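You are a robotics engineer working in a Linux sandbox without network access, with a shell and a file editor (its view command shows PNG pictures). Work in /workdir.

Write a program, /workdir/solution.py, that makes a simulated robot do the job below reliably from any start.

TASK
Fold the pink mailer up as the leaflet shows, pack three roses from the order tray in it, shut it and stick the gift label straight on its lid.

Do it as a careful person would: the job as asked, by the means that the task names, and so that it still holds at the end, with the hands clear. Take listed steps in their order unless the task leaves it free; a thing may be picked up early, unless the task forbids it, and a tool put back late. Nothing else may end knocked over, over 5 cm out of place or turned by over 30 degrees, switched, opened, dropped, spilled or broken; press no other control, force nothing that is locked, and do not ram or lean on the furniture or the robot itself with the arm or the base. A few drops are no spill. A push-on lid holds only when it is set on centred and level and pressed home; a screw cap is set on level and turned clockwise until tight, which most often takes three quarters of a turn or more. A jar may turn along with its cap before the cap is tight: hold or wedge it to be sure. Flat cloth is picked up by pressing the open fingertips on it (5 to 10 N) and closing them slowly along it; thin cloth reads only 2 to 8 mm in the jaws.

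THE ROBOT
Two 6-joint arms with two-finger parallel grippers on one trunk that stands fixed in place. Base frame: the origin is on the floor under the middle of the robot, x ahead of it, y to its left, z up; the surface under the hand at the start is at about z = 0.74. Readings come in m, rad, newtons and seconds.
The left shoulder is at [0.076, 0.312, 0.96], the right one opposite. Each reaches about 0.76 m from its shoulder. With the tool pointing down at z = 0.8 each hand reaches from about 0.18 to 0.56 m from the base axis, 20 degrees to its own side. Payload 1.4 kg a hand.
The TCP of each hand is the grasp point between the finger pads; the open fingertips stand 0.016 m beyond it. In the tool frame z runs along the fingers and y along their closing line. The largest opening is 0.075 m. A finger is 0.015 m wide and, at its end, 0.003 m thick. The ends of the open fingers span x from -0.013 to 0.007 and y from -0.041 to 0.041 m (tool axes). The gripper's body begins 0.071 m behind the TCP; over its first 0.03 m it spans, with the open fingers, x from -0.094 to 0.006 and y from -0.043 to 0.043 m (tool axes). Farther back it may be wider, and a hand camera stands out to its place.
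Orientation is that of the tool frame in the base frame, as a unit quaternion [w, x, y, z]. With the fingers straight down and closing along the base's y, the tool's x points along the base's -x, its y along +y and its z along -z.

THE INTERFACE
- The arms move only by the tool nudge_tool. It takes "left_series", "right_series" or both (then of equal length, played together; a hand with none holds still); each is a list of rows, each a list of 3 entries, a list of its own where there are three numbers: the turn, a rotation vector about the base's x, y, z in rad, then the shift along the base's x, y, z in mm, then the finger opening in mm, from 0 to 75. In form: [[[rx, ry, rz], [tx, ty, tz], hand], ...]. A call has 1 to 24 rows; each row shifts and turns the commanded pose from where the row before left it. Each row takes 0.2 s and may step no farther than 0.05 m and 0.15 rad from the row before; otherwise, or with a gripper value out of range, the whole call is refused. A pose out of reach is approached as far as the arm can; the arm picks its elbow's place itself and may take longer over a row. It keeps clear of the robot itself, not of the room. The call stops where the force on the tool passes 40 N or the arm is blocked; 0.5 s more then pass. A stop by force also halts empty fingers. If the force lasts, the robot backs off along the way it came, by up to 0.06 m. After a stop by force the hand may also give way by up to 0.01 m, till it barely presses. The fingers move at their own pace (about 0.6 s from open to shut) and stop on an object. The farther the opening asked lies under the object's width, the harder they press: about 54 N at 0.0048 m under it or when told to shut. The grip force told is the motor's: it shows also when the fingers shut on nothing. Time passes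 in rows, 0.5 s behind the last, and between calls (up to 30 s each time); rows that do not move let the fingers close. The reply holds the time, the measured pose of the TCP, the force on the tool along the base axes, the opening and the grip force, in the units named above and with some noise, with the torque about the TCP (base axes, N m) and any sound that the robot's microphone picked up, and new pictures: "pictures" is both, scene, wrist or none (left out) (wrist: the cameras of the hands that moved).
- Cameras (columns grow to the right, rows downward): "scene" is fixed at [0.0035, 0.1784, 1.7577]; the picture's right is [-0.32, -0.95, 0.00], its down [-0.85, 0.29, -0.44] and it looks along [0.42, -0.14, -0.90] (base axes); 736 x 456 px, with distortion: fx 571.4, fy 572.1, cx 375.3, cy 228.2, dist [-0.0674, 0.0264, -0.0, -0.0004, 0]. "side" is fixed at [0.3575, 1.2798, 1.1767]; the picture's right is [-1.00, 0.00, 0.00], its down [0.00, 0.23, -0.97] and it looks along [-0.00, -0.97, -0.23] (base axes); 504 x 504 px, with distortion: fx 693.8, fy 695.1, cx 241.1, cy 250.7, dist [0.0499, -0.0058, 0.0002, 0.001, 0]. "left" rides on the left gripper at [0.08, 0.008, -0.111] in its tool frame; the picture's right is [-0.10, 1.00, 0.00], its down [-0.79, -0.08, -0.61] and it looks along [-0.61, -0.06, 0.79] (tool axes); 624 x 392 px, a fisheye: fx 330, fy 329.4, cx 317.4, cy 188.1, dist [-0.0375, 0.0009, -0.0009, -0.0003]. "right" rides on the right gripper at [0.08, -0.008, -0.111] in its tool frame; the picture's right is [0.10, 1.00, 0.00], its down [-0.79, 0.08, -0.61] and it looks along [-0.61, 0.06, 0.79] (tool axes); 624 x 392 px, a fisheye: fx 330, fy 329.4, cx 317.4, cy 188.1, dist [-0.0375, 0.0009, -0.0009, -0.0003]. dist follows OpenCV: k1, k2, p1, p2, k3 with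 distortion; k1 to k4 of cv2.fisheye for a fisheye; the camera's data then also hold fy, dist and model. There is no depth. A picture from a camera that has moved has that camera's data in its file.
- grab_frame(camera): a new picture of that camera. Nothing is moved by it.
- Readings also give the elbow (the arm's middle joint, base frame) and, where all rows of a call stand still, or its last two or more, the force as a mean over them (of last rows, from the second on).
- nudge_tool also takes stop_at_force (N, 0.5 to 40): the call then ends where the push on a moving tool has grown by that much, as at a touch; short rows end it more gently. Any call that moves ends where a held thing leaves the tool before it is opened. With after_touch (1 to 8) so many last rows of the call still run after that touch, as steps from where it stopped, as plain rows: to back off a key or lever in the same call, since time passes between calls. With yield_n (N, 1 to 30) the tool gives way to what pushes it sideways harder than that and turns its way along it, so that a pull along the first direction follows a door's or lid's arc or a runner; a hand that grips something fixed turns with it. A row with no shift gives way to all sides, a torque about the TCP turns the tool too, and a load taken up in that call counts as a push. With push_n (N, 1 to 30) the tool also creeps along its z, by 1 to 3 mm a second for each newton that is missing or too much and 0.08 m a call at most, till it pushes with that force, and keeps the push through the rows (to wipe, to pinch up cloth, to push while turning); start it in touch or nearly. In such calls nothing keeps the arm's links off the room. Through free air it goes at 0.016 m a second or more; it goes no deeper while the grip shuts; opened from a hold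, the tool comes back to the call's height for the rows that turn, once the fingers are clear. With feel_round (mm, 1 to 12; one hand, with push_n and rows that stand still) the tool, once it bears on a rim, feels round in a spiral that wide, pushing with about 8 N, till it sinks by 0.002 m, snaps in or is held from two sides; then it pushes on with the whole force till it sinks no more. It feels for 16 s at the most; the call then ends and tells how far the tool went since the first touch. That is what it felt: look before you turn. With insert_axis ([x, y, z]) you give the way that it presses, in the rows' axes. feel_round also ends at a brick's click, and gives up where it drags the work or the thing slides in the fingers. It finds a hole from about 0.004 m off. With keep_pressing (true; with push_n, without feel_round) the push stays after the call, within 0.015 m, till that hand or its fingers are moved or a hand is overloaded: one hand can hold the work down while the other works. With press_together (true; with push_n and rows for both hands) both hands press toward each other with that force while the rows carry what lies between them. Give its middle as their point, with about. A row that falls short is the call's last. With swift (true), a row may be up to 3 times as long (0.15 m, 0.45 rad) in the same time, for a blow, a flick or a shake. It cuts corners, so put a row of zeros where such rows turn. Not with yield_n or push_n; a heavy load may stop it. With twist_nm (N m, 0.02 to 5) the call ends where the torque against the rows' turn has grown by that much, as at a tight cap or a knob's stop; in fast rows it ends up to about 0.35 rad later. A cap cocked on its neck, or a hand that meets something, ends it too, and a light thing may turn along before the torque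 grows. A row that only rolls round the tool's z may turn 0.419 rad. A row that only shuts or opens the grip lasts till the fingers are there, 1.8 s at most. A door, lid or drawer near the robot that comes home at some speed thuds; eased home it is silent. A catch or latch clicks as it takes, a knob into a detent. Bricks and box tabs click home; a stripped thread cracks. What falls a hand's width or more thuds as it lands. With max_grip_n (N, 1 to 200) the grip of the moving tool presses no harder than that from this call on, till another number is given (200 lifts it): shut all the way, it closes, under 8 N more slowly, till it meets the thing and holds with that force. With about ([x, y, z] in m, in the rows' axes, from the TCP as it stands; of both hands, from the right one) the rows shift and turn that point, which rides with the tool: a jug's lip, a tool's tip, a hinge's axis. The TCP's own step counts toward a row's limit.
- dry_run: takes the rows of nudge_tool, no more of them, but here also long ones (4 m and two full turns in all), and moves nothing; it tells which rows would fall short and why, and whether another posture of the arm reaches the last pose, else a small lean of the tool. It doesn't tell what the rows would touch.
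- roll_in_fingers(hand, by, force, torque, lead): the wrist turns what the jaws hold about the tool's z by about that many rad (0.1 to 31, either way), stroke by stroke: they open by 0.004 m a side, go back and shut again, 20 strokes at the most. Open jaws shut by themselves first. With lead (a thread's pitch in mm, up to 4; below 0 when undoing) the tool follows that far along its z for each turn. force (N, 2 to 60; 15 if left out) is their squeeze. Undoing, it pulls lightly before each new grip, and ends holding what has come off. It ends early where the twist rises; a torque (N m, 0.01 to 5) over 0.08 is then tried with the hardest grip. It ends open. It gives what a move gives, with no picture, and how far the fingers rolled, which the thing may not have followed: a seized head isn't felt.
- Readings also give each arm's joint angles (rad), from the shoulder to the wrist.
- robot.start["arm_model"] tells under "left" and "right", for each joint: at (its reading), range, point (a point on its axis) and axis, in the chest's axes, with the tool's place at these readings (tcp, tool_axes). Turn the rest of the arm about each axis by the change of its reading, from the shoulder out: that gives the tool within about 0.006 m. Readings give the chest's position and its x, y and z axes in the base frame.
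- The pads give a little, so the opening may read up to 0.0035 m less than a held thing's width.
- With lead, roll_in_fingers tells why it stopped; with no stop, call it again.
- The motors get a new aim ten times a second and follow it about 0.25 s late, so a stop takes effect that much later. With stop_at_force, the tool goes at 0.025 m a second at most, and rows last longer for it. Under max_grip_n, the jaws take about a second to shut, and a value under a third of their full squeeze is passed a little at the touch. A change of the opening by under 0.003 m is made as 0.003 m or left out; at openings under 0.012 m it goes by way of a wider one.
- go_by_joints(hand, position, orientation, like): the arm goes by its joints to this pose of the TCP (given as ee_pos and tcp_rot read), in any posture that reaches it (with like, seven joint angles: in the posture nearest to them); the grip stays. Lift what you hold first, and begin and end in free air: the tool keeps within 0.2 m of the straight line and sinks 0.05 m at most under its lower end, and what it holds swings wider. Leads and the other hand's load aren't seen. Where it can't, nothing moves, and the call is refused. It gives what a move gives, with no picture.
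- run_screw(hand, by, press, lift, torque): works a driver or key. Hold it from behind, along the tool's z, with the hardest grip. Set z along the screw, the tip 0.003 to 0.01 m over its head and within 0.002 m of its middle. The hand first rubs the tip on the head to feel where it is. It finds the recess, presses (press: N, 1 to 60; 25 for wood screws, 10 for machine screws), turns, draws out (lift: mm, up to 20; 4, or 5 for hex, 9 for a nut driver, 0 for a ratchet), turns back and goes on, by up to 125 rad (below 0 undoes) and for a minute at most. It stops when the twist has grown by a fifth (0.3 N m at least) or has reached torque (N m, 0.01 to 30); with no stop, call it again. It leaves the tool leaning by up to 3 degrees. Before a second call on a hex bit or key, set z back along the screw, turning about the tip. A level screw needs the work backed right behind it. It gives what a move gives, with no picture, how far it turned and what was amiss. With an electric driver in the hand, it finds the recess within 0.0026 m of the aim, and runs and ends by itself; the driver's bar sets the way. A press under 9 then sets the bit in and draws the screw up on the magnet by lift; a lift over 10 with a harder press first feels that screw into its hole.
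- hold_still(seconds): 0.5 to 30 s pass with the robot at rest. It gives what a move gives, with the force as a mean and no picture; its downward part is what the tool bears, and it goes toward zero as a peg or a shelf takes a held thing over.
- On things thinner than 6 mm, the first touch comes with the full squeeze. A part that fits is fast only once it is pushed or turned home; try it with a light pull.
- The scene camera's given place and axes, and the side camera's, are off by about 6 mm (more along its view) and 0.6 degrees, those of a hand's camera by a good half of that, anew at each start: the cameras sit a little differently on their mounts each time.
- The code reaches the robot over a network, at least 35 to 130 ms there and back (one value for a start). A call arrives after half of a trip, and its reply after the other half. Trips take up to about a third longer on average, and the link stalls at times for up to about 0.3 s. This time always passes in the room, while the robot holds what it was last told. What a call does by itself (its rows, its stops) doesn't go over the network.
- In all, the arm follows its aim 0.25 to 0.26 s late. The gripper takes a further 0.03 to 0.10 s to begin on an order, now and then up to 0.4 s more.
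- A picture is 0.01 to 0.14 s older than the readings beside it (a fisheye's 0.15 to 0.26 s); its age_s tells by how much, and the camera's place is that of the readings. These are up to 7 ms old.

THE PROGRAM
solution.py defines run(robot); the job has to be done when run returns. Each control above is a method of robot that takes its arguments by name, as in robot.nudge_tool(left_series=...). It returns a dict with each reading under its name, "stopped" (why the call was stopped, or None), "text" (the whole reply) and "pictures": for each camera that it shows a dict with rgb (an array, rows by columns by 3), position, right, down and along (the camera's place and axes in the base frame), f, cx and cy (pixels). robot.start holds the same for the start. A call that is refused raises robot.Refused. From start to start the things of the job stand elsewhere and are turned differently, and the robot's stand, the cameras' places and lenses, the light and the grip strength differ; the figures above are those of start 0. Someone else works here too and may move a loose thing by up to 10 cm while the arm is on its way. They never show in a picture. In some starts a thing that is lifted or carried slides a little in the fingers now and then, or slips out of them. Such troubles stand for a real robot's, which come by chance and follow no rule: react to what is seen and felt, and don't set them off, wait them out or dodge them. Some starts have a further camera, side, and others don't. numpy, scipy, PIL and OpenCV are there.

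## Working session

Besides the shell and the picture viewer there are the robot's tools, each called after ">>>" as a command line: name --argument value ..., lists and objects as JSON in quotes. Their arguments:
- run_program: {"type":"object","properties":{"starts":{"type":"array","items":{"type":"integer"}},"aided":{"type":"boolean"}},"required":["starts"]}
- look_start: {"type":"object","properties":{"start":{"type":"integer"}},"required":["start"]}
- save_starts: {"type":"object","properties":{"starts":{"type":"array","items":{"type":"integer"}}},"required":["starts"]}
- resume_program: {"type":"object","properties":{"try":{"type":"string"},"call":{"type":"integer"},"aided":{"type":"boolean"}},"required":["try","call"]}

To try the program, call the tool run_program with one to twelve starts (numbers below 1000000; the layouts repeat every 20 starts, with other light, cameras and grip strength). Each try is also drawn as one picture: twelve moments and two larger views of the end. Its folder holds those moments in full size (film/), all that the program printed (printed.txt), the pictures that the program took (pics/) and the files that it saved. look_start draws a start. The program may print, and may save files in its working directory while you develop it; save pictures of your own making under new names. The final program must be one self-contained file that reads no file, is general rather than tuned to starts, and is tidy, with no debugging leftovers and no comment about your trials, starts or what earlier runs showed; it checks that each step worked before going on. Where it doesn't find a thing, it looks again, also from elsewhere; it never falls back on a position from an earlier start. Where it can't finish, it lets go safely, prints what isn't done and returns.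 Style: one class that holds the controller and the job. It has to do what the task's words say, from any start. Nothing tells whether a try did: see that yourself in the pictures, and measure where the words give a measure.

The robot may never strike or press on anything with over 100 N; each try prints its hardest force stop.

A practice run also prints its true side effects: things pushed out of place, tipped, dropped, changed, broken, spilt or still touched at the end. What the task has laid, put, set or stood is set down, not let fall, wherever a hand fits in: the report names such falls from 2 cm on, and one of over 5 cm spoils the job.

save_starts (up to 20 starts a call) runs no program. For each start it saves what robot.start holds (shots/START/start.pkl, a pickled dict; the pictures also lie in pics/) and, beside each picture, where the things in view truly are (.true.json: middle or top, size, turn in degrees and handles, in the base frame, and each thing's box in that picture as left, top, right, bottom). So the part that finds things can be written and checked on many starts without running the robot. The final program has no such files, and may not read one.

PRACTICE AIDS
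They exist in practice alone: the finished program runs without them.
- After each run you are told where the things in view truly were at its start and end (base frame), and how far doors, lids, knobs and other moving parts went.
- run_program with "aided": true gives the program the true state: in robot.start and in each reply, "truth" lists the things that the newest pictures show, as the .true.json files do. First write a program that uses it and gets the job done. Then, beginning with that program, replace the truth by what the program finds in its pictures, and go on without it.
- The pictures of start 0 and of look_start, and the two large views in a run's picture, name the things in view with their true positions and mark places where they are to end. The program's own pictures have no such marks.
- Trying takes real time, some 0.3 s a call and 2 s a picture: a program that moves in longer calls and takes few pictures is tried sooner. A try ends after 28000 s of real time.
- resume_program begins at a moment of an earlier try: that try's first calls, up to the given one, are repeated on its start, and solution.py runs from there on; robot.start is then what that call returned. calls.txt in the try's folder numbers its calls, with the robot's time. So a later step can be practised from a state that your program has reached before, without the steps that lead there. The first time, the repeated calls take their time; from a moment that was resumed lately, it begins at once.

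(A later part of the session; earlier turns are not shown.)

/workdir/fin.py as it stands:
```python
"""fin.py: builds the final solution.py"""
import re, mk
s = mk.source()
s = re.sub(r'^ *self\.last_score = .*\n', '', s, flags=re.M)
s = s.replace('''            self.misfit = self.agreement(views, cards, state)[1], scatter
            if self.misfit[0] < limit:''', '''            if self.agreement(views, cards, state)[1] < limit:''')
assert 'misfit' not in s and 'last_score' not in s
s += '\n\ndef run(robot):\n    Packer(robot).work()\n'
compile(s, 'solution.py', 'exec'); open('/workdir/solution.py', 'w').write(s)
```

View /workdir/tmp/a.png

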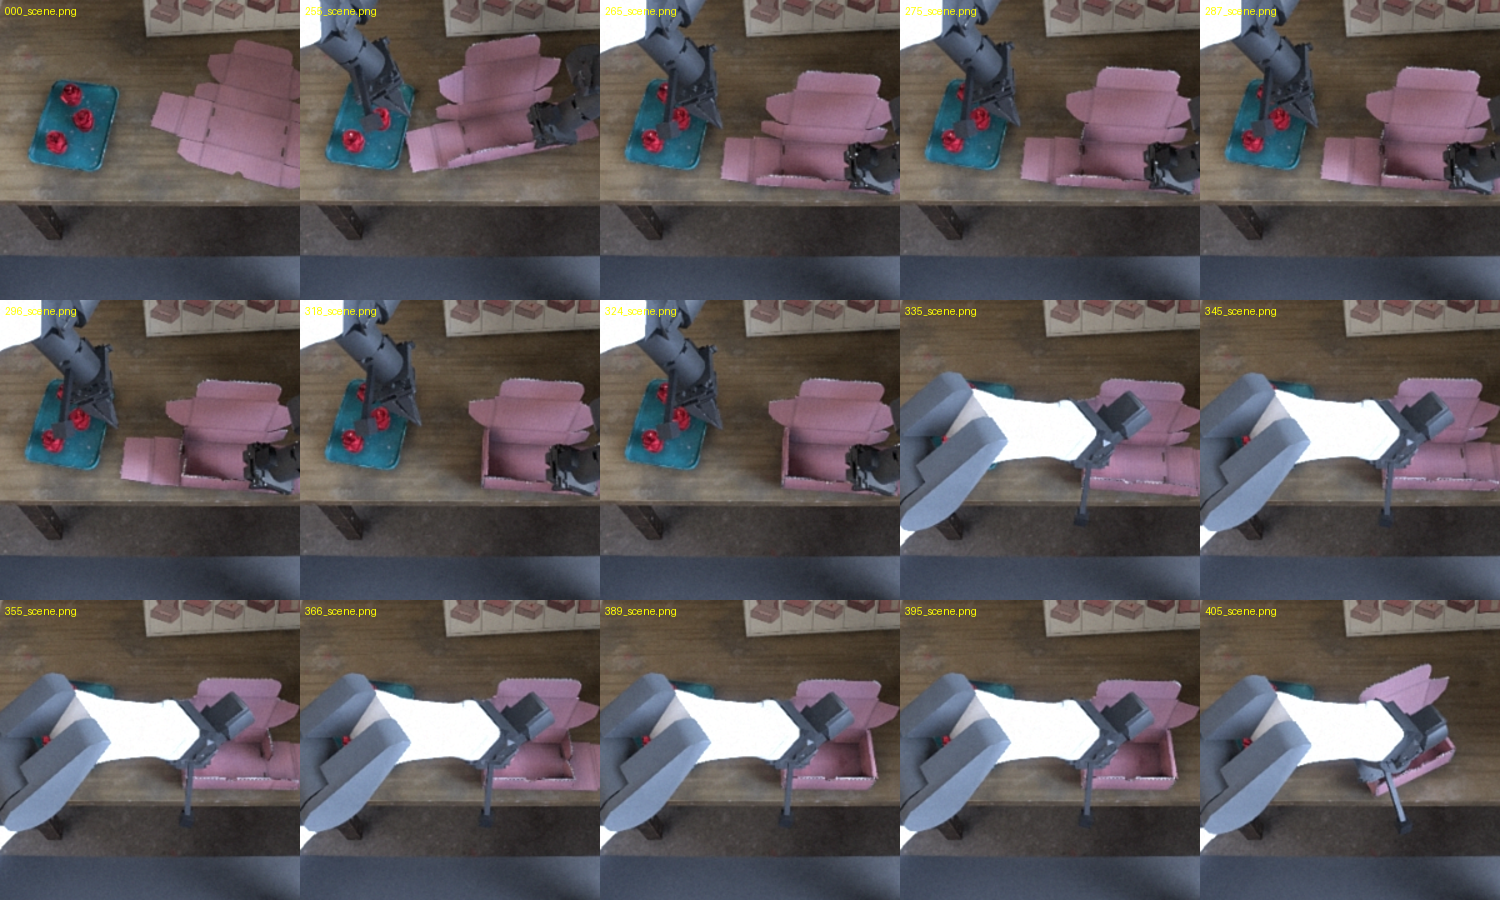

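```bash
cd /workdir; python3 fin.py; cmp solution.py old/final_v3.py && echo final; grep -c -E "Dev|pickle|truth|last_score" solution.py; diff old/final_v2.py solution.py
```

```text
final
0
89a90,91
> # How far (mm) a hanging label may seem shifted along itself merely by the way that it sags.
> LABEL_SAG = (-1, 10)
1577c1579,1580
<         places = [place for place in self.find_roses(views, self.things['tray'].middle, 0.14 * (1 + attempt)) if not self.inside(place)]
---
>         places = self.find_roses(views, self.things['tray'].middle, 0.14 * (1 + attempt))
>         places = [place for place in places if not self.inside(place)]
1758,1759d1760
<             if miss and np.abs(miss[0][:2] / (2, 1)).max() < 4 and abs(miss[1]) < 2.5:
<                 break
1761,1762c1762,1767
<                 hold = hold[0] - miss[1], hold[1]
<                 middle = middle - self.rot(2, self.yaw) @ [miss[0][0], miss[0][1] - 0.42 * miss[1], 0] / 1000
---
>                 (along, across, _), turn = miss
>                 along -= np.clip(along, *LABEL_SAG)
>                 if abs(along) < 3 and abs(across) < 4 and abs(turn) < 2.5:
>                     break
>                 hold = hold[0] - turn, hold[1]
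>                 middle = middle - self.rot(2, self.yaw) @ [along, across - 0.42 * turn, 0] / 1000
```

>>> run_program --starts '[121,124,125,126,128,129,130,133,136,137,139,142]'

```text
start 121: the program ran to its end; ended at 1371 s after 673 calls; force stops 0; side effects: none; picture: runs/103_start121/film.png
truly, at the start (base frame, m): pink mailer middle [0.3, 0.02, 0.741], turned -75.0 degrees; rose middle [0.296, 0.306, 0.769], turned 100.0 degrees; pink mailer inside top [0.304, 0.021, 0.743], turned -75.0 degrees; rose middle [0.37, 0.325, 0.769], turned 30.0 degrees; rose middle [0.376, 0.401, 0.769], turned -40.0 degrees; gift label middle [0.436, -0.343, 0.815], turned -60.0 degrees; pink mailer front wall middle [0.22, -0.001, 0.741], turned to -0.0 degrees (shut 90.0, open 0.0); pink mailer right front ear middle [0.249, -0.106, 0.741], turned to -0.0 degrees (shut 90.0, open 0.0); pink mailer right outer wall middle [0.33, -0.093, 0.741], turned to 0.0 degrees (shut 90.0, open 0.0); pink mailer back wall middle [0.38, 0.041, 0.741], turned to -0.0 degrees (shut 90.0, open 0.0); pink mailer right wall top middle [0.338, -0.124, 0.741], turned to -0.0 degrees (shut 90.0, open 0.0); pink mailer left front ear middle [0.194, 0.104, 0.741], turned to -0.0 degrees (shut 90.0, open 0.0); pink mailer left outer wall middle [0.27, 0.133, 0.741], turned to 0.0 degrees (shut 90.0, open 0.0); pink mailer right back ear middle [0.406, -0.065, 0.741], turned to 0.0 degrees (shut 90.0, open 0.0); pink mailer right inner wall middle [0.346, -0.155, 0.741], turned to -0.0 degrees (shut 90.0, open 0.0); pink mailer left inner wall middle [0.254, 0.194, 0.741], turned to -0.0 degrees (shut 90.0, open 0.0)
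truly, at the end (base frame, m): pink mailer middle [0.414, 0.02, 0.741], turned -91.0 degrees; rose middle [0.444, 0.029, 0.768], turned 14.0 degrees; pink mailer inside top [0.418, 0.02, 0.743], turned -91.0 degrees; rose middle [0.422, -0.018, 0.768], turned -65.0 degrees; rose middle [0.411, 0.066, 0.768], turned 73.0 degrees; gift label middle [0.415, 0.003, 0.798], turned -90.0 degrees; order tray middle [0.353, 0.339, 0.746], turned 140.0 degrees; label feeder middle [0.475, -0.321, 0.777], turned -60.0 degrees; pink mailer left wall top middle [0.416, 0.106, 0.799], turned to 83.2 degrees (shut 90.0, open 0.0); pink mailer left front ear middle [0.385, 0.106, 0.769], turned to 89.5 degrees (shut 90.0, open 0.0)
truly, parts that move: pink mailer front wall turns from 90 (shut) to 0 (open) degrees: -0 at the start, -0.1 to 89.7 on the way, 89.4 at the end; pink mailer right front ear turns from 90 (shut) to 0 (open) degrees: -0 at the start, -0 to 171.7 on the way, 89.5 at the end; pink mailer right outer wall turns from 90 (shut) to 0 (open) degrees: 0 at the start, -0.1 to 90.4 on the way, 89.6 at the end; pink mailer back wall turns from 90 (shut) to 0 (open) degrees: -0 at the start, -0 to 161.7 on the way, 91.1 at the end; pink mailer right wall top turns from 90 (shut) to 0 (open) degrees: -0 at the start, -0 to 86.5 on the way, 80.7 at the end; pink mailer left front ear turns from 90 (shut) to 0 (open) degrees: -0 at the start, -0 to 168 on the way, 89.5 at the end; pink mailer left outer wall turns from 90 (shut) to 0 (open) degrees: 0 at the start, -0.1 to 90.4 on the way, 89.5 at the end; pink mailer right back ear turns from 90 (shut) to 0 (open) degrees: 0 at the start, -76 to 144.5 on the way, 89.5 at the end

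start 124: the program ran to its end; ended at 1399 s after 671 calls; force stops 0; side effects: none; picture: runs/103_start124/film.png
truly, at the start (base frame, m): pink mailer middle [0.355, -0.01, 0.741], turned -70.0 degrees; rose middle [0.48, 0.237, 0.769], turned 153.0 degrees; pink mailer inside top [0.359, -0.009, 0.743], turned -70.0 degrees; rose middle [0.508, 0.308, 0.769], turned 83.0 degrees; rose middle [0.451, 0.358, 0.769], turned 13.0 degrees; gift label middle [0.436, -0.37, 0.815], turned -67.0 degrees; label feeder middle [0.478, -0.353, 0.777], turned -67.0 degrees; pink mailer left inner wall middle [0.294, 0.159, 0.741], turned to -0.0 degrees (shut 90.0, open 0.0); pink mailer left wall top middle [0.305, 0.13, 0.741], turned to -0.0 degrees (shut 90.0, open 0.0); pink mailer left outer wall middle [0.316, 0.1, 0.741], turned to 0.0 degrees (shut 90.0, open 0.0); pink mailer left back ear middle [0.395, 0.119, 0.741], turned to 0.0 degrees (shut 90.0, open 0.0); order tray middle [0.487, 0.303, 0.746], turned -167.0 degrees; pink mailer left lid wing middle [0.477, 0.137, 0.741], turned to 0.0 degrees (shut 90.0, open 0.0); pink mailer left front ear middle [0.242, 0.064, 0.741], turned to -0.0 degrees (shut 90.0, open 0.0); pink mailer right inner wall middle [0.417, -0.18, 0.741], turned to -0.0 degrees (shut 90.0, open 0.0); pink mailer back wall middle [0.433, 0.018, 0.741], turned to -0.0 degrees (shut 90.0, open 0.0)
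truly, at the end (base frame, m): pink mailer middle [0.403, 0.022, 0.741], turned -87.0 degrees; rose middle [0.426, 0.024, 0.768], turned 132.0 degrees; pink mailer inside top [0.407, 0.022, 0.743], turned -87.0 degrees; rose middle [0.405, -0.018, 0.768], turned -1.0 degrees; rose middle [0.387, 0.068, 0.768], turned -70.0 degrees; gift label middle [0.406, 0.004, 0.798], turned -87.0 degrees; label feeder middle [0.478, -0.352, 0.777], turned -67.0 degrees; order tray middle [0.487, 0.303, 0.746], turned -167.0 degrees; pink mailer left wall top middle [0.399, 0.107, 0.799], turned to 83.6 degrees (shut 90.0, open 0.0); pink mailer left front ear middle [0.369, 0.105, 0.769], turned to 89.5 degrees (shut 90.0, open 0.0); pink mailer left outer wall middle [0.399, 0.11, 0.77], turned to 89.5 degrees (shut 90.0, open 0.0)
truly, parts that move: pink mailer left inner wall turns from 90 (shut) to 0 (open) degrees: -0 at the start, -0.2 to 109.9 on the way, 95.6 at the end; pink mailer left wall top turns from 90 (shut) to 0 (open) degrees: -0 at the start, -0.4 to 98.3 on the way, 83.6 at the end; pink mailer left outer wall turns from 90 (shut) to 0 (open) degrees: 0 at the start, -1.5 to 90.4 on the way, 89.5 at the end; pink mailer left back ear turns from 90 (shut) to 0 (open) degrees: 0 at the start, -76.3 to 145.8 on the way, 89.5 at the end; pink mailer left lid wing turns from 90 (shut) to 0 (open) degrees: 0 at the start, 0 to 172 on the way, 95.9 at the end; pink mailer left front ear turns from 90 (shut) to 0 (open) degrees: -0 at the start, -0 to 172 on the way, 89.5 at the end; pink mailer right inner wall turns from 90 (shut) to 0 (open) degrees: -0 at the start, -0 to 110.3 on the way, 98.3 at the end; pink mailer back wall turns from 90 (shut) to 0 (open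) degrees: -0 at the start, -0 to 161.8 on the way, 91 at the end

start 125: the program ran to its end; ended at 1428 s after 693 calls; force stops 0; side effects: none; picture: runs/103_start125/film.png
truly, at the start (base frame, m): pink mailer middle [0.375, -0.074, 0.741], turned -93.0 degrees; rose middle [0.431, 0.299, 0.769], turned -173.0 degrees; pink mailer inside top [0.379, -0.074, 0.743], turned -93.0 degrees; rose middle [0.396, 0.232, 0.769], turned 117.0 degrees; rose middle [0.506, 0.288, 0.769], turned -103.0 degrees; gift label middle [0.42, -0.405, 0.815], turned -66.0 degrees; pink mailer front wall middle [0.293, -0.07, 0.741], turned to -0.0 degrees (shut 90.0, open 0.0); pink mailer right front ear middle [0.288, -0.178, 0.741], turned to -0.0 degrees (shut 90.0, open 0.0); pink mailer left front ear middle [0.3, 0.039, 0.741], turned to -0.0 degrees (shut 90.0, open 0.0); pink mailer right outer wall middle [0.369, -0.191, 0.741], turned to 0.0 degrees (shut 90.0, open 0.0); pink mailer left outer wall middle [0.381, 0.043, 0.741], turned to 0.0 degrees (shut 90.0, open 0.0); pink mailer right wall top middle [0.367, -0.223, 0.741], turned to -0.0 degrees (shut 90.0, open 0.0); pink mailer left wall top middle [0.383, 0.074, 0.741], turned to -0.0 degrees (shut 90.0, open 0.0); pink mailer back wall middle [0.458, -0.079, 0.741], turned to -0.0 degrees (shut 90.0, open 0.0); pink mailer right inner wall middle [0.366, -0.254, 0.741], turned to -0.0 degrees (shut 90.0, open 0.0); pink mailer right back ear middle [0.45, -0.187, 0.741], turned to 0.0 degrees (shut 90.0, open 0.0)
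truly, at the end (base frame, m): pink mailer middle [0.429, -0.001, 0.741], turned -79.0 degrees; rose middle [0.455, 0.009, 0.768], turned -78.0 degrees; pink mailer inside top [0.433, 0.0, 0.743], turned -79.0 degrees; rose middle [0.438, -0.038, 0.768], turned 48.0 degrees; rose middle [0.419, 0.049, 0.768], turned 36.0 degrees; gift label middle [0.43, -0.018, 0.798], turned -77.0 degrees; label feeder middle [0.461, -0.387, 0.777], turned -66.0 degrees; order tray middle [0.441, 0.28, 0.746], turned -63.0 degrees
truly, parts that move: pink mailer front wall turns from 90 (shut) to 0 (open) degrees: -0 at the start, -0 to 91.3 on the way, 89.4 at the end; pink mailer right front ear turns from 90 (shut) to 0 (open) degrees: -0 at the start, -0 to 167.8 on the way, 89.5 at the end; pink mailer left front ear turns from 90 (shut) to 0 (open) degrees: -0 at the start, -0.3 to 166.8 on the way, 89.5 at the end; pink mailer right outer wall turns from 90 (shut) to 0 (open) degrees: 0 at the start, -0.1 to 90.4 on the way, 89.6 at the end; pink mailer left outer wall turns from 90 (shut) to 0 (open) degrees: 0 at the start, -0.7 to 90.4 on the way, 89.6 at the end; pink mailer right wall top turns from 90 (shut) to 0 (open) degrees: -0 at the start, -0 to 98.9 on the way, 80.3 at the end; pink mailer left wall top turns from 90 (shut) to 0 (open) degrees: -0 at the start, -0 to 98.1 on the way, 82.1 at the end; pink mailer back wall turns from 90 (shut) to 0 (open) degrees: -0 at the start, -0 to 160.7 on the way, 91 at the end

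start 126: the program ran to its end; ended at 1360 s after 670 calls; force stops 0; side effects: none; picture: runs/103_start126/film.png
truly, at the start (base frame, m): pink mailer middle [0.313, -0.102, 0.741], turned -105.0 degrees; rose middle [0.439, 0.246, 0.769], turned -149.0 degrees; pink mailer inside top [0.317, -0.103, 0.743], turned -105.0 degrees; rose middle [0.37, 0.277, 0.769], turned -79.0 degrees; rose middle [0.376, 0.353, 0.769], turned -9.0 degrees; gift label middle [0.389, -0.422, 0.815], turned -112.0 degrees; pink mailer front wall middle [0.233, -0.08, 0.741], turned to -0.0 degrees (shut 90.0, open 0.0); pink mailer back wall middle [0.393, -0.123, 0.741], turned to -0.0 degrees (shut 90.0, open 0.0); pink mailer right outer wall middle [0.283, -0.215, 0.741], turned to 0.0 degrees (shut 90.0, open 0.0); pink mailer left outer wall middle [0.343, 0.012, 0.741], turned to 0.0 degrees (shut 90.0, open 0.0); pink mailer right back ear middle [0.363, -0.227, 0.741], turned to 0.0 degrees (shut 90.0, open 0.0); pink mailer right front ear middle [0.207, -0.186, 0.741], turned to -0.0 degrees (shut 90.0, open 0.0); pink mailer left back ear middle [0.419, -0.017, 0.741], turned to 0.0 degrees (shut 90.0, open 0.0); pink mailer left front ear middle [0.262, 0.024, 0.741], turned to -0.0 degrees (shut 90.0, open 0.0); pink mailer right wall top middle [0.275, -0.245, 0.741], turned to -0.0 degrees (shut 90.0, open 0.0); pink mailer left inner wall middle [0.359, 0.073, 0.741], turned to -0.0 degrees (shut 90.0, open 0.0)
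truly, at the end (base frame, m): pink mailer middle [0.398, -0.058, 0.741], turned -76.0 degrees; rose middle [0.412, -0.051, 0.768], turned -116.0 degrees; pink mailer inside top [0.402, -0.057, 0.743], turned -76.0 degrees; rose middle [0.402, -0.106, 0.768], turned -103.0 degrees; rose middle [0.374, -0.024, 0.768], turned -62.0 degrees; gift label middle [0.402, -0.071, 0.798], turned -75.0 degrees; label feeder middle [0.431, -0.439, 0.777], turned -112.0 degrees; order tray middle [0.389, 0.288, 0.746], turned 31.0 degrees; pink mailer right front ear middle [0.39, -0.148, 0.769], turned to 89.5 degrees (shut 90.0, open 0.0); pink mailer right wall top middle [0.419, -0.14, 0.799], turned to 79.9 degrees (shut 90.0, open 0.0); pink mailer right outer wall middle [0.42, -0.144, 0.77], turned to 89.6 degrees (shut 90.0, open 0.0); pink mailer right inner wall middle [0.418, -0.137, 0.772], turned to 99.3 degrees (shut 90.0, open 0.0); pink mailer right lid wing middle [0.417, -0.13, 0.776], turned to 96.7 degrees (shut 90.0, open 0.0); pink mailer right back ear middle [0.448, -0.133, 0.768], turned to 89.5 degrees (shut 90.0, open 0.0)
truly, parts that move: pink mailer front wall turns from 90 (shut) to 0 (open) degrees: -0 at the start, -0 to 89.7 on the way, 89.3 at the end; pink mailer back wall turns from 90 (shut) to 0 (open) degrees: -0 at the start, -0 to 161.9 on the way, 91.1 at the end; pink mailer right outer wall turns from 90 (shut) to 0 (open) degrees: 0 at the start, -0.1 to 90.4 on the way, 89.6 at the end; pink mailer left outer wall turns from 90 (shut) to 0 (open) degrees: 0 at the start, -0.4 to 90.4 on the way, 89.6 at the end; pink mailer right back ear turns from 90 (shut) to 0 (open) degrees: 0 at the start, -76.4 to 154.9 on the way, 89.5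 at the end; pink mailer right front ear turns from 90 (shut) to 0 (open) degrees: -0 at the start, -0 to 167.4 on the way, 89.5 at the end; pink mailer left back ear turns from 90 (shut) to 0 (open) degrees: 0 at the start, -76.6 to 148.4 on the way, 89.5 at the end; pink mailer left front ear turns from 90 (shut) to 0 (open) degrees: -0 at the start, -0.1 to 168.8 on the way, 89.5 at the end

start 128: the program ran to its end; ended at 1424 s after 679 calls; force stops 1, the hardest at 40 N; side effects: none; picture: runs/103_start128/film.png
truly, at the start (base frame, m): pink mailer middle [0.316, 0.025, 0.741], turned -112.0 degrees; rose middle [0.421, 0.284, 0.769], turned 130.0 degrees; pink mailer inside top [0.32, 0.023, 0.743], turned -112.0 degrees; rose middle [0.442, 0.407, 0.769], turned -10.0 degrees; rose middle [0.475, 0.338, 0.769], turned 60.0 degrees; gift label middle [0.408, -0.345, 0.815], turned -66.0 degrees; pink mailer right outer wall middle [0.272, -0.084, 0.741], turned to 0.0 degrees (shut 90.0, open 0.0); pink mailer right front ear middle [0.2, -0.046, 0.741], turned to -0.0 degrees (shut 90.0, open 0.0); pink mailer front wall middle [0.24, 0.055, 0.741], turned to -0.0 degrees (shut 90.0, open 0.0); pink mailer right wall top middle [0.26, -0.114, 0.741], turned to -0.0 degrees (shut 90.0, open 0.0); pink mailer right inner wall middle [0.249, -0.143, 0.741], turned to -0.0 degrees (shut 90.0, open 0.0); pink mailer right back ear middle [0.351, -0.106, 0.741], turned to 0.0 degrees (shut 90.0, open 0.0); pink mailer back wall middle [0.393, -0.006, 0.741], turned to -0.0 degrees (shut 90.0, open 0.0); pink mailer left front ear middle [0.281, 0.156, 0.741], turned to -0.0 degrees (shut 90.0, open 0.0); pink mailer left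 outer wall middle [0.359, 0.133, 0.741], turned to 0.0 degrees (shut 90.0, open 0.0); pink mailer right lid wing middle [0.432, -0.127, 0.741], turned to 0.0 degrees (shut 90.0, open 0.0)
truly, at the end (base frame, m): pink mailer middle [0.393, 0.008, 0.741], turned -86.0 degrees; rose middle [0.417, 0.014, 0.768], turned 35.0 degrees; pink mailer inside top [0.397, 0.008, 0.743], turned -86.0 degrees; rose middle [0.391, -0.031, 0.768], turned -55.0 degrees; rose middle [0.385, 0.055, 0.768], turned 43.0 degrees; gift label middle [0.395, -0.006, 0.798], turned -85.0 degrees; label feeder middle [0.45, -0.327, 0.777], turned -66.0 degrees; order tray middle [0.453, 0.342, 0.746], turned 170.0 degrees
truly, parts that move: pink mailer right outer wall turns from 90 (shut) to 0 (open) degrees: 0 at the start, -0.1 to 90.4 on the way, 89.5 at the end; pink mailer right front ear turns from 90 (shut) to 0 (open) degrees: -0 at the start, -0 to 168 on the way, 89.5 at the end; pink mailer front wall turns from 90 (shut) to 0 (open) degrees: -0 at the start, -0 to 89.7 on the way, 89.4 at the end; pink mailer right wall top turns from 90 (shut) to 0 (open) degrees: -0 at the start, -0 to 98.2 on the way, 83.7 at the end; pink mailer right inner wall turns from 90 (shut) to 0 (open) degrees: -0 at the start, -0 to 102.2 on the way, 95.5 at the end; pink mailer right back ear turns from 90 (shut) to 0 (open) degrees: 0 at the start, -74.4 to 147.1 on the way, 89.5 at the end; pink mailer back wall turns from 90 (shut) to 0 (open) degrees: -0 at the start, -0 to 161.3 on the way, 91 at the end; pink mailer left front ear turns from 90 (shut) to 0 (open) degrees: -0 at the start, -0.3 to 166.5 on the way, 89.5 at the end

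start 129: the program ran to its end; ended at 1352 s after 664 calls; force stops 0; side effects: none; picture: runs/103_start129/film.png
truly, at the start (base frame, m): pink mailer middle [0.29, -0.06, 0.741], turned -62.0 degrees; rose middle [0.375, 0.263, 0.769], turned -44.0 degrees; pink mailer inside top [0.293, -0.058, 0.743], turned -62.0 degrees; rose middle [0.336, 0.328, 0.769], turned 26.0 degrees; rose middle [0.449, 0.277, 0.769], turned -114.0 degrees; gift label middle [0.401, -0.432, 0.815], turned -65.0 degrees; pink mailer right outer wall middle [0.345, -0.163, 0.741], turned to 0.0 degrees (shut 90.0, open 0.0); pink mailer right wall top middle [0.36, -0.191, 0.741], turned to -0.0 degrees (shut 90.0, open 0.0); pink mailer right front ear middle [0.269, -0.194, 0.741], turned to -0.0 degrees (shut 90.0, open 0.0); pink mailer front wall middle [0.217, -0.099, 0.741], turned to -0.0 degrees (shut 90.0, open 0.0); pink mailer right back ear middle [0.412, -0.117, 0.741], turned to 0.0 degrees (shut 90.0, open 0.0); pink mailer back wall middle [0.363, -0.021, 0.741], turned to -0.0 degrees (shut 90.0, open 0.0); pink mailer right inner wall middle [0.375, -0.219, 0.741], turned to -0.0 degrees (shut 90.0, open 0.0); pink mailer left inner wall middle [0.205, 0.099, 0.741], turned to -0.0 degrees (shut 90.0, open 0.0); pink mailer left back ear middle [0.31, 0.074, 0.741], turned to 0.0 degrees (shut 90.0, open 0.0); pink mailer right lid wing middle [0.481, -0.069, 0.741], turned to 0.0 degrees (shut 90.0, open 0.0)
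truly, at the end (base frame, m): pink mailer middle [0.425, 0.001, 0.741], turned -90.0 degrees; rose middle [0.455, 0.003, 0.768], turned -122.0 degrees; pink mailer inside top [0.429, 0.001, 0.743], turned -90.0 degrees; rose middle [0.424, -0.044, 0.768], turned -108.0 degrees; rose middle [0.416, 0.045, 0.768], turned -43.0 degrees; gift label middle [0.429, -0.019, 0.798], turned -89.0 degrees; label feeder middle [0.442, -0.413, 0.777], turned -65.0 degrees; order tray middle [0.384, 0.283, 0.746], turned 66.0 degrees
truly, parts that move: pink mailer right outer wall turns from 90 (shut) to 0 (open) degrees: 0 at the start, -0.1 to 90.3 on the way, 89.6 at the end; pink mailer right wall top turns from 90 (shut) to 0 (open) degrees: -0 at the start, -0 to 98.7 on the way, 81.5 at the end; pink mailer right front ear turns from 90 (shut) to 0 (open) degrees: -0 at the start, -0 to 168.7 on the way, 89.5 at the end; pink mailer front wall turns from 90 (shut) to 0 (open) degrees: -0 at the start, -0 to 89.7 on the way, 89.4 at the end; pink mailer right back ear turns from 90 (shut) to 0 (open) degrees: 0 at the start, -72.7 to 143.7 on the way, 89.5 at the end; pink mailer back wall turns from 90 (shut) to 0 (open) degrees: -0 at the start, -0 to 160.8 on the way, 91 at the end; pink mailer right inner wall turns from 90 (shut) to 0 (open) degrees: -0 at the start, -0 to 101.3 on the way, 97.7 at the end; pink mailer left inner wall turns from 90 (shut) to 0 (open) degrees: -0 at the start, -0 to 111 on the way, 98.4 at the end

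start 130: the program ran to its end; ended at 1379 s after 709 calls; force stops 0; side effects: none; picture: runs/103_start130/film.png
truly, at the start (base frame, m): pink mailer middle [0.426, -0.151, 0.741], turned -83.0 degrees; rose middle [0.622, 0.2, 0.769], turned 63.0 degrees; pink mailer inside top [0.43, -0.15, 0.743], turned -83.0 degrees; rose middle [0.586, 0.267, 0.769], turned -7.0 degrees; rose middle [0.571, 0.144, 0.769], turned 133.0 degrees; gift label middle [0.499, -0.465, 0.815], turned -78.0 degrees; pink mailer front wall middle [0.345, -0.161, 0.741], turned to -0.0 degrees (shut 90.0, open 0.0); pink mailer left front ear middle [0.332, -0.053, 0.741], turned to -0.0 degrees (shut 90.0, open 0.0); pink mailer right front ear middle [0.359, -0.269, 0.741], turned to -0.0 degrees (shut 90.0, open 0.0); pink mailer left outer wall middle [0.412, -0.035, 0.741], turned to 0.0 degrees (shut 90.0, open 0.0); pink mailer right outer wall middle [0.441, -0.267, 0.741], turned to 0.0 degrees (shut 90.0, open 0.0); pink mailer left wall top middle [0.408, -0.003, 0.741], turned to -0.0 degrees (shut 90.0, open 0.0); pink mailer left inner wall middle [0.404, 0.028, 0.741], turned to -0.0 degrees (shut 90.0, open 0.0); pink mailer right wall top middle [0.445, -0.299, 0.741], turned to -0.0 degrees (shut 90.0, open 0.0); pink mailer back wall middle [0.508, -0.141, 0.741], turned to -0.0 degrees (shut 90.0, open 0.0); pink mailer left back ear middle [0.493, -0.033, 0.741], turned to 0.0 degrees (shut 90.0, open 0.0)
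truly, at the end (base frame, m): pink mailer middle [0.406, -0.049, 0.741], turned -75.0 degrees; rose middle [0.43, -0.039, 0.768], turned 145.0 degrees; pink mailer inside top [0.41, -0.048, 0.743], turned -75.0 degrees; rose middle [0.414, -0.092, 0.768], turned -47.0 degrees; rose middle [0.375, -0.012, 0.768], turned -5.0 degrees; gift label middle [0.412, -0.066, 0.798], turned -76.0 degrees; label feeder middle [0.544, -0.455, 0.777], turned -78.0 degrees; pink mailer right front ear middle [0.399, -0.139, 0.769], turned to 89.5 degrees (shut 90.0, open 0.0); pink mailer right wall top middle [0.428, -0.131, 0.799], turned to 80.2 degrees (shut 90.0, open 0.0); pink mailer right outer wall middle [0.429, -0.135, 0.77], turned to 89.6 degrees (shut 90.0, open 0.0); pink mailer right inner wall middle [0.427, -0.128, 0.772], turned to 98.9 degrees (shut 90.0, open 0.0); pink mailer right lid wing middle [0.426, -0.121, 0.775], turned to 96.5 degrees (shut 90.0, open 0.0)
truly, parts that move: pink mailer front wall turns from 90 (shut) to 0 (open) degrees: -0 at the start, -0 to 91.3 on the way, 89.4 at the end; pink mailer left front ear turns from 90 (shut) to 0 (open) degrees: -0 at the start, -0 to 167.2 on the way, 89.5 at the end; pink mailer right front ear turns from 90 (shut) to 0 (open) degrees: -0 at the start, -0 to 168 on the way, 89.5 at the end; pink mailer left outer wall turns from 90 (shut) to 0 (open) degrees: 0 at the start, -0.1 to 90.4 on the way, 89.6 at the end; pink mailer right outer wall turns from 90 (shut) to 0 (open) degrees: 0 at the start, -0.1 to 90.4 on the way, 89.6 at the end; pink mailer left wall top turns from 90 (shut) to 0 (open) degrees: -0 at the start, -0 to 98.1 on the way, 80.9 at the end; pink mailer left inner wall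 turns from 90 (shut) to 0 (open) degrees: -0 at the start, -0 to 108.7 on the way, 98.3 at the end; pink mailer right wall top turns from 90 (shut) to 0 (open) degrees: -0 at the start, -0 to 98.7 on the way, 80.2 at the end

start 133: the program ran to its end; ended at 1348 s after 672 calls; force stops 1, the hardest at 40 N; side effects: none; picture: runs/103_start133/film.png
truly, at the start (base frame, m): pink mailer middle [0.475, -0.11, 0.741], turned -105.0 degrees; rose middle [0.462, 0.287, 0.769], turned -73.0 degrees; pink mailer inside top [0.479, -0.111, 0.743], turned -105.0 degrees; rose middle [0.46, 0.363, 0.769], turned -3.0 degrees; rose middle [0.535, 0.263, 0.769], turned -143.0 degrees; gift label middle [0.571, -0.368, 0.815], turned -110.0 degrees; pink mailer right inner wall middle [0.428, -0.284, 0.741], turned to -0.0 degrees (shut 90.0, open 0.0); pink mailer right wall top middle [0.436, -0.254, 0.741], turned to -0.0 degrees (shut 90.0, open 0.0); pink mailer right front ear middle [0.368, -0.193, 0.741], turned to -0.0 degrees (shut 90.0, open 0.0); pink mailer right outer wall middle [0.444, -0.223, 0.741], turned to 0.0 degrees (shut 90.0, open 0.0); order tray middle [0.48, 0.3, 0.746], turned 37.0 degrees; label feeder middle [0.614, -0.383, 0.777], turned -110.0 degrees; pink mailer right back ear middle [0.525, -0.236, 0.741], turned to 0.0 degrees (shut 90.0, open 0.0); pink mailer front wall middle [0.396, -0.088, 0.741], turned to -0.0 degrees (shut 90.0, open 0.0)
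truly, at the end (base frame, m): pink mailer middle [0.408, -0.095, 0.741], turned -83.0 degrees; rose middle [0.432, -0.083, 0.768], turned -112.0 degrees; pink mailer inside top [0.412, -0.094, 0.743], turned -83.0 degrees; rose middle [0.414, -0.126, 0.768], turned -16.0 degrees; rose middle [0.39, -0.05, 0.768], turned -153.0 degrees; gift label middle [0.412, -0.115, 0.798], turned -83.0 degrees; order tray middle [0.48, 0.3, 0.746], turned 37.0 degrees; pink mailer right wall top middle [0.418, -0.179, 0.799], turned to 81.1 degrees (shut 90.0, open 0.0); pink mailer right outer wall middle [0.419, -0.183, 0.77], turned to 89.6 degrees (shut 90.0, open 0.0); pink mailer right inner wall middle [0.418, -0.176, 0.772], turned to 98.1 degrees (shut 90.0, open 0.0); pink mailer right lid wing middle [0.418, -0.169, 0.775], turned to 96.4 degrees (shut 90.0, open 0.0); pink mailer right back ear middle [0.448, -0.176, 0.768], turned to 89.5 degrees (shut 90.0, open 0.0); label feeder middle [0.614, -0.383, 0.777], turned -110.0 degrees
truly, parts that move: pink mailer right inner wall turns from 90 (shut) to 0 (open) degrees: -0 at the start, -0 to 110.7 on the way, 98.1 at the end; pink mailer right wall top turns from 90 (shut) to 0 (open) degrees: -0 at the start, -0 to 98.2 on the way, 81.1 at the end; pink mailer right front ear turns from 90 (shut) to 0 (open) degrees: -0 at the start, -0 to 168.3 on the way, 89.7 at the end; pink mailer right outer wall turns from 90 (shut) to 0 (open) degrees: 0 at the start, -0.1 to 90.4 on the way, 89.6 at the end; pink mailer right back ear turns from 90 (shut) to 0 (open) degrees: 0 at the start, -70.3 to 146 on the way, 89.5 at the end; pink mailer front wall turns from 90 (shut) to 0 (open) degrees: -0 at the start, -0.2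 to 89.7 on the way, 89.3 at the end; pink mailer left inner wall turns from 90 (shut) to 0 (open) degrees: -0 at the start, -0 to 109.9 on the way, 97.6 at the end; pink mailer left wall top turns from 90 (shut) to 0 (open) degrees: -0 at the start, -0 to 97.6 on the way, 81.6 at the end

start 136: the program ran to its end; ended at 1372 s after 701 calls; force stops 0; side effects: none; picture: runs/103_start136/film.png
truly, at the start (base frame, m): pink mailer middle [0.413, -0.046, 0.741], turned -71.0 degrees; rose middle [0.428, 0.258, 0.769], turned -50.0 degrees; pink mailer inside top [0.417, -0.045, 0.743], turned -71.0 degrees; rose middle [0.396, 0.327, 0.769], turned 20.0 degrees; rose middle [0.504, 0.265, 0.769], turned -120.0 degrees; gift label middle [0.518, -0.353, 0.815], turned -72.0 degrees; pink mailer right front ear middle [0.371, -0.175, 0.741], turned to -0.0 degrees (shut 90.0, open 0.0); label feeder middle [0.562, -0.339, 0.777], turned -72.0 degrees; order tray middle [0.439, 0.277, 0.746], turned 60.0 degrees; pink mailer right inner wall middle [0.471, -0.217, 0.741], turned to -0.0 degrees (shut 90.0, open 0.0); pink mailer right wall top middle [0.461, -0.187, 0.741], turned to -0.0 degrees (shut 90.0, open 0.0); pink mailer right outer wall middle [0.451, -0.157, 0.741], turned to 0.0 degrees (shut 90.0, open 0.0); pink mailer front wall middle [0.335, -0.073, 0.741], turned to -0.0 degrees (shut 90.0, open 0.0)
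truly, at the end (base frame, m): pink mailer middle [0.395, 0.013, 0.741], turned -90.0 degrees; rose middle [0.418, 0.017, 0.768], turned -128.0 degrees; pink mailer inside top [0.399, 0.013, 0.743], turned -90.0 degrees; rose middle [0.39, -0.035, 0.768], turned -103.0 degrees; rose middle [0.389, 0.06, 0.768], turned -71.0 degrees; gift label middle [0.394, -0.005, 0.798], turned -90.0 degrees; order tray middle [0.439, 0.277, 0.746], turned 60.0 degrees; label feeder middle [0.562, -0.339, 0.777], turned -72.0 degrees; pink mailer left wall top middle [0.395, 0.099, 0.799], turned to 81.5 degrees (shut 90.0, open 0.0)
truly, parts that move: pink mailer right front ear turns from 90 (shut) to 0 (open) degrees: -0 at the start, -0 to 167.2 on the way, 89.5 at the end; pink mailer right inner wall turns from 90 (shut) to 0 (open) degrees: -0 at the start, -0 to 110 on the way, 97.9 at the end; pink mailer right wall top turns from 90 (shut) to 0 (open) degrees: -0 at the start, -0 to 98.8 on the way, 81.3 at the end; pink mailer right outer wall turns from 90 (shut) to 0 (open) degrees: 0 at the start, -0.1 to 90.4 on the way, 89.6 at the end; pink mailer front wall turns from 90 (shut) to 0 (open) degrees: -0 at the start, -0.8 to 89.7 on the way, 89.4 at the end; pink mailer left inner wall turns from 90 (shut) to 0 (open) degrees: -0 at the start, -0 to 110.9 on the way, 97.7 at the end; pink mailer left lid wing turns from 90 (shut) to 0 (open) degrees: 0 at the start, 0 to 172 on the way, 96.3 at the end; pink mailer left back ear turns from 90 (shut) to 0 (open) degrees: 0 at the start, -72 to 143.8 on the way, 89.5 at the end

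start 137: the program ran to its end; ended at 1284 s after 636 calls; force stops 0; side effects: none; picture: runs/103_start137/film.png
truly, at the start (base frame, m): pink mailer middle [0.417, 0.001, 0.741], turned -60.0 degrees; rose middle [0.578, 0.388, 0.769], turned 84.0 degrees; pink mailer inside top [0.421, 0.003, 0.743], turned -60.0 degrees; rose middle [0.521, 0.438, 0.769], turned 14.0 degrees; rose middle [0.55, 0.317, 0.769], turned 154.0 degrees; gift label middle [0.474, -0.327, 0.815], turned -88.0 degrees; pink mailer front wall middle [0.346, -0.04, 0.741], turned to -0.0 degrees (shut 90.0, open 0.0); pink mailer right front ear middle [0.4, -0.134, 0.741], turned to -0.0 degrees (shut 90.0, open 0.0); pink mailer left front ear middle [0.293, 0.055, 0.741], turned to -0.0 degrees (shut 90.0, open 0.0); pink mailer right outer wall middle [0.475, -0.101, 0.741], turned to 0.0 degrees (shut 90.0, open 0.0); pink mailer right wall top middle [0.49, -0.129, 0.741], turned to -0.0 degrees (shut 90.0, open 0.0); pink mailer left outer wall middle [0.359, 0.103, 0.741], turned to 0.0 degrees (shut 90.0, open 0.0); pink mailer right inner wall middle [0.506, -0.156, 0.741], turned to -0.0 degrees (shut 90.0, open 0.0); pink mailer back wall middle [0.489, 0.042, 0.741], turned to -0.0 degrees (shut 90.0, open 0.0); pink mailer left wall top middle [0.344, 0.13, 0.741], turned to -0.0 degrees (shut 90.0, open 0.0); pink mailer right back ear middle [0.541, -0.054, 0.741], turned to 0.0 degrees (shut 90.0, open 0.0)
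truly, at the end (base frame, m): pink mailer middle [0.401, 0.017, 0.741], turned -89.0 degrees; rose middle [0.425, 0.02, 0.768], turned 109.0 degrees; pink mailer inside top [0.405, 0.017, 0.743], turned -89.0 degrees; rose middle [0.402, -0.021, 0.768], turned -2.0 degrees; rose middle [0.391, 0.064, 0.768], turned -72.0 degrees; gift label middle [0.401, -0.003, 0.798], turned -90.0 degrees; label feeder middle [0.52, -0.325, 0.777], turned -88.0 degrees; order tray middle [0.557, 0.383, 0.746], turned -166.0 degrees; pink mailer left wall top middle [0.399, 0.102, 0.799], turned to 82.6 degrees (shut 90.0, open 0.0); pink mailer left front ear middle [0.368, 0.101, 0.769], turned to 89.5 degrees (shut 90.0, open 0.0)
truly, parts that move: pink mailer front wall turns from 90 (shut) to 0 (open) degrees: -0 at the start, -0 to 89.9 on the way, 89.3 at the end; pink mailer right front ear turns from 90 (shut) to 0 (open) degrees: -0 at the start, -0 to 167.6 on the way, 89.6 at the end; pink mailer left front ear turns from 90 (shut) to 0 (open) degrees: -0 at the start, -0.4 to 172 on the way, 89.5 at the end; pink mailer right outer wall turns from 90 (shut) to 0 (open) degrees: 0 at the start, -0.1 to 90.4 on the way, 89.6 at the end; pink mailer right wall top turns from 90 (shut) to 0 (open) degrees: -0 at the start, -0 to 98.8 on the way, 82.4 at the end; pink mailer left outer wall turns from 90 (shut) to 0 (open) degrees: 0 at the start, 0 to 90.4 on the way, 89.6 at the end; pink mailer right inner wall turns from 90 (shut) to 0 (open) degrees: -0 at the start, -0 to 110.1 on the way, 96.9 at the end; pink mailer back wall turns from 90 (shut) to 0 (open) degrees: -0 at the start, -0 to 161.9 on the way, 91.1 at the end

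start 139: the program ran to its end; ended at 1388 s after 682 calls; force stops 0; side effects: none; picture: runs/103_start139/film.png
truly, at the start (base frame, m): pink mailer middle [0.29, -0.017, 0.741], turned -62.0 degrees; rose middle [0.492, 0.405, 0.769], turned -31.0 degrees; pink mailer inside top [0.293, -0.015, 0.743], turned -62.0 degrees; rose middle [0.51, 0.282, 0.769], turned -171.0 degrees; rose middle [0.457, 0.337, 0.769], turned -101.0 degrees; gift label middle [0.402, -0.279, 0.815], turned -98.0 degrees; pink mailer front wall middle [0.217, -0.056, 0.741], turned to -0.0 degrees (shut 90.0, open 0.0); pink mailer right outer wall middle [0.345, -0.121, 0.741], turned to 0.0 degrees (shut 90.0, open 0.0); pink mailer right front ear middle [0.269, -0.151, 0.741], turned to -0.0 degrees (shut 90.0, open 0.0); pink mailer back wall middle [0.363, 0.022, 0.741], turned to -0.0 degrees (shut 90.0, open 0.0); pink mailer left outer wall middle [0.235, 0.086, 0.741], turned to 0.0 degrees (shut 90.0, open 0.0); pink mailer left front ear middle [0.167, 0.04, 0.741], turned to -0.0 degrees (shut 90.0, open 0.0); pink mailer right wall top middle [0.36, -0.149, 0.741], turned to -0.0 degrees (shut 90.0, open 0.0); pink mailer right back ear middle [0.412, -0.075, 0.741], turned to 0.0 degrees (shut 90.0, open 0.0); pink mailer left back ear middle [0.31, 0.117, 0.741], turned to 0.0 degrees (shut 90.0, open 0.0); pink mailer left wall top middle [0.22, 0.114, 0.741], turned to -0.0 degrees (shut 90.0, open 0.0)
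truly, at the end (base frame, m): pink mailer middle [0.423, 0.034, 0.741], turned -80.0 degrees; rose middle [0.449, 0.057, 0.768], turned -121.0 degrees; pink mailer inside top [0.427, 0.035, 0.743], turned -80.0 degrees; rose middle [0.451, 0.012, 0.768], turned -149.0 degrees; rose middle [0.415, 0.086, 0.768], turned 179.0 degrees; gift label middle [0.429, 0.015, 0.798], turned -79.0 degrees; label feeder middle [0.447, -0.285, 0.777], turned -98.0 degrees; order tray middle [0.479, 0.34, 0.746], turned 9.0 degrees; pink mailer left wall top middle [0.408, 0.118, 0.799], turned to 81.1 degrees (shut 90.0, open 0.0); pink mailer left front ear middle [0.378, 0.112, 0.769], turned to 89.5 degrees (shut 90.0, open 0.0); pink mailer left outer wall middle [0.407, 0.121, 0.77], turned to 89.6 degrees (shut 90.0, open 0.0); pink mailer left inner wall middle [0.409, 0.114, 0.772], turned to 98.1 degrees (shut 90.0, open 0.0); pink mailer left lid wing middle [0.41, 0.109, 0.775], turned to 92.3 degrees (shut 90.0, open 0.0); pink mailer left back ear middle [0.437, 0.123, 0.768], turned to 89.5 degrees (shut 90.0, open 0.0)
truly, parts that move: pink mailer front wall turns from 90 (shut) to 0 (open) degrees: -0 at the start, -0 to 89.7 on the way, 89.3 at the end; pink mailer right outer wall turns from 90 (shut) to 0 (open) degrees: 0 at the start, -0.3 to 90.4 on the way, 89.6 at the end; pink mailer right front ear turns from 90 (shut) to 0 (open) degrees: -0 at the start, -0 to 167.2 on the way, 89.5 at the end; pink mailer back wall turns from 90 (shut) to 0 (open) degrees: -0 at the start, -0 to 161.7 on the way, 91.1 at the end; pink mailer left outer wall turns from 90 (shut) to 0 (open) degrees: 0 at the start, -1.4 to 90.4 on the way, 89.6 at the end; pink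 mailer left front ear turns from 90 (shut) to 0 (open) degrees: -0 at the start, -0 to 172 on the way, 89.5 at the end; pink mailer right wall top turns from 90 (shut) to 0 (open) degrees: -0 at the start, -0 to 98.2 on the way, 80.4 at the end; pink mailer right back ear turns from 90 (shut) to 0 (open) degrees: 0 at the start, -76 to 143.3 on the way, 89.5 at the end

start 142: the program ran to its end; ended at 1339 s after 684 calls; force stops 0; side effects: none; picture: runs/103_start142/film.png
truly, at the start (base frame, m): pink mailer middle [0.458, -0.218, 0.741], turned -107.0 degrees; rose middle [0.418, 0.192, 0.769], turned 40.0 degrees; pink mailer inside top [0.462, -0.22, 0.743], turned -107.0 degrees; rose middle [0.472, 0.139, 0.769], turned -30.0 degrees; rose middle [0.541, 0.172, 0.769], turned -100.0 degrees; gift label middle [0.563, -0.477, 0.815], turned -81.0 degrees; pink mailer right front ear middle [0.349, -0.299, 0.741], turned to -0.0 degrees (shut 90.0, open 0.0); pink mailer front wall middle [0.379, -0.195, 0.741], turned to -0.0 degrees (shut 90.0, open 0.0); pink mailer right outer wall middle [0.424, -0.33, 0.741], turned to 0.0 degrees (shut 90.0, open 0.0); pink mailer right wall top middle [0.415, -0.361, 0.741], turned to -0.0 degrees (shut 90.0, open 0.0); pink mailer right inner wall middle [0.405, -0.391, 0.741], turned to -0.0 degrees (shut 90.0, open 0.0); pink mailer left front ear middle [0.412, -0.091, 0.741], turned to -0.0 degrees (shut 90.0, open 0.0); pink mailer right back ear middle [0.504, -0.346, 0.741], turned to 0.0 degrees (shut 90.0, open 0.0); pink mailer back wall middle [0.537, -0.242, 0.741], turned to -0.0 degrees (shut 90.0, open 0.0); pink mailer left outer wall middle [0.492, -0.107, 0.741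], turned to 0.0 degrees (shut 90.0, open 0.0); pink mailer left wall top middle [0.501, -0.076, 0.741], turned to -0.0 degrees (shut 90.0, open 0.0)
truly, at the end (base frame, m): pink mailer middle [0.437, -0.064, 0.741], turned -81.0 degrees; rose middle [0.458, -0.056, 0.768], turned -109.0 degrees; pink mailer inside top [0.441, -0.063, 0.743], turned -81.0 degrees; rose middle [0.44, -0.107, 0.768], turned -103.0 degrees; rose middle [0.429, -0.023, 0.768], turned -43.0 degrees; gift label middle [0.442, -0.084, 0.798], turned -81.0 degrees; label feeder middle [0.608, -0.47, 0.777], turned -81.0 degrees; pink mailer right front ear middle [0.42, -0.153, 0.769], turned to 89.5 degrees (shut 90.0, open 0.0); pink mailer right wall top middle [0.451, -0.148, 0.799], turned to 79.6 degrees (shut 90.0, open 0.0); pink mailer right outer wall middle [0.451, -0.151, 0.77], turned to 89.6 degrees (shut 90.0, open 0.0); pink mailer right inner wall middle [0.45, -0.144, 0.772], turned to 99.6 degrees (shut 90.0, open 0.0); pink mailer right lid wing middle [0.45, -0.138, 0.775], turned to 96.4 degrees (shut 90.0, open 0.0); order tray middle [0.478, 0.169, 0.746], turned 78.0 degrees
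truly, parts that move: pink mailer right front ear turns from 90 (shut) to 0 (open) degrees: -0 at the start, -0 to 172 on the way, 89.5 at the end; pink mailer front wall turns from 90 (shut) to 0 (open) degrees: -0 at the start, -0.1 to 89.7 on the way, 89.4 at the end; pink mailer right outer wall turns from 90 (shut) to 0 (open) degrees: 0 at the start, -0.2 to 90.4 on the way, 89.6 at the end; pink mailer right wall top turns from 90 (shut) to 0 (open) degrees: -0 at the start, -0 to 98.2 on the way, 79.6 at the end; pink mailer right inner wall turns from 90 (shut) to 0 (open) degrees: -0 at the start, -0 to 106.5 on the way, 99.6 at the end; pink mailer left front ear turns from 90 (shut) to 0 (open) degrees: -0 at the start, -0 to 167.2 on the way, 89.5 at the end; pink mailer right back ear turns from 90 (shut) to 0 (open) degrees: 0 at the start, -76.7 to 151.4 on the way, 89.5 at the end; pink mailer back wall turns from 90 (shut) to 0 (open) degrees: -0 at the start, -0 to 162 on the way, 91 at the end
```

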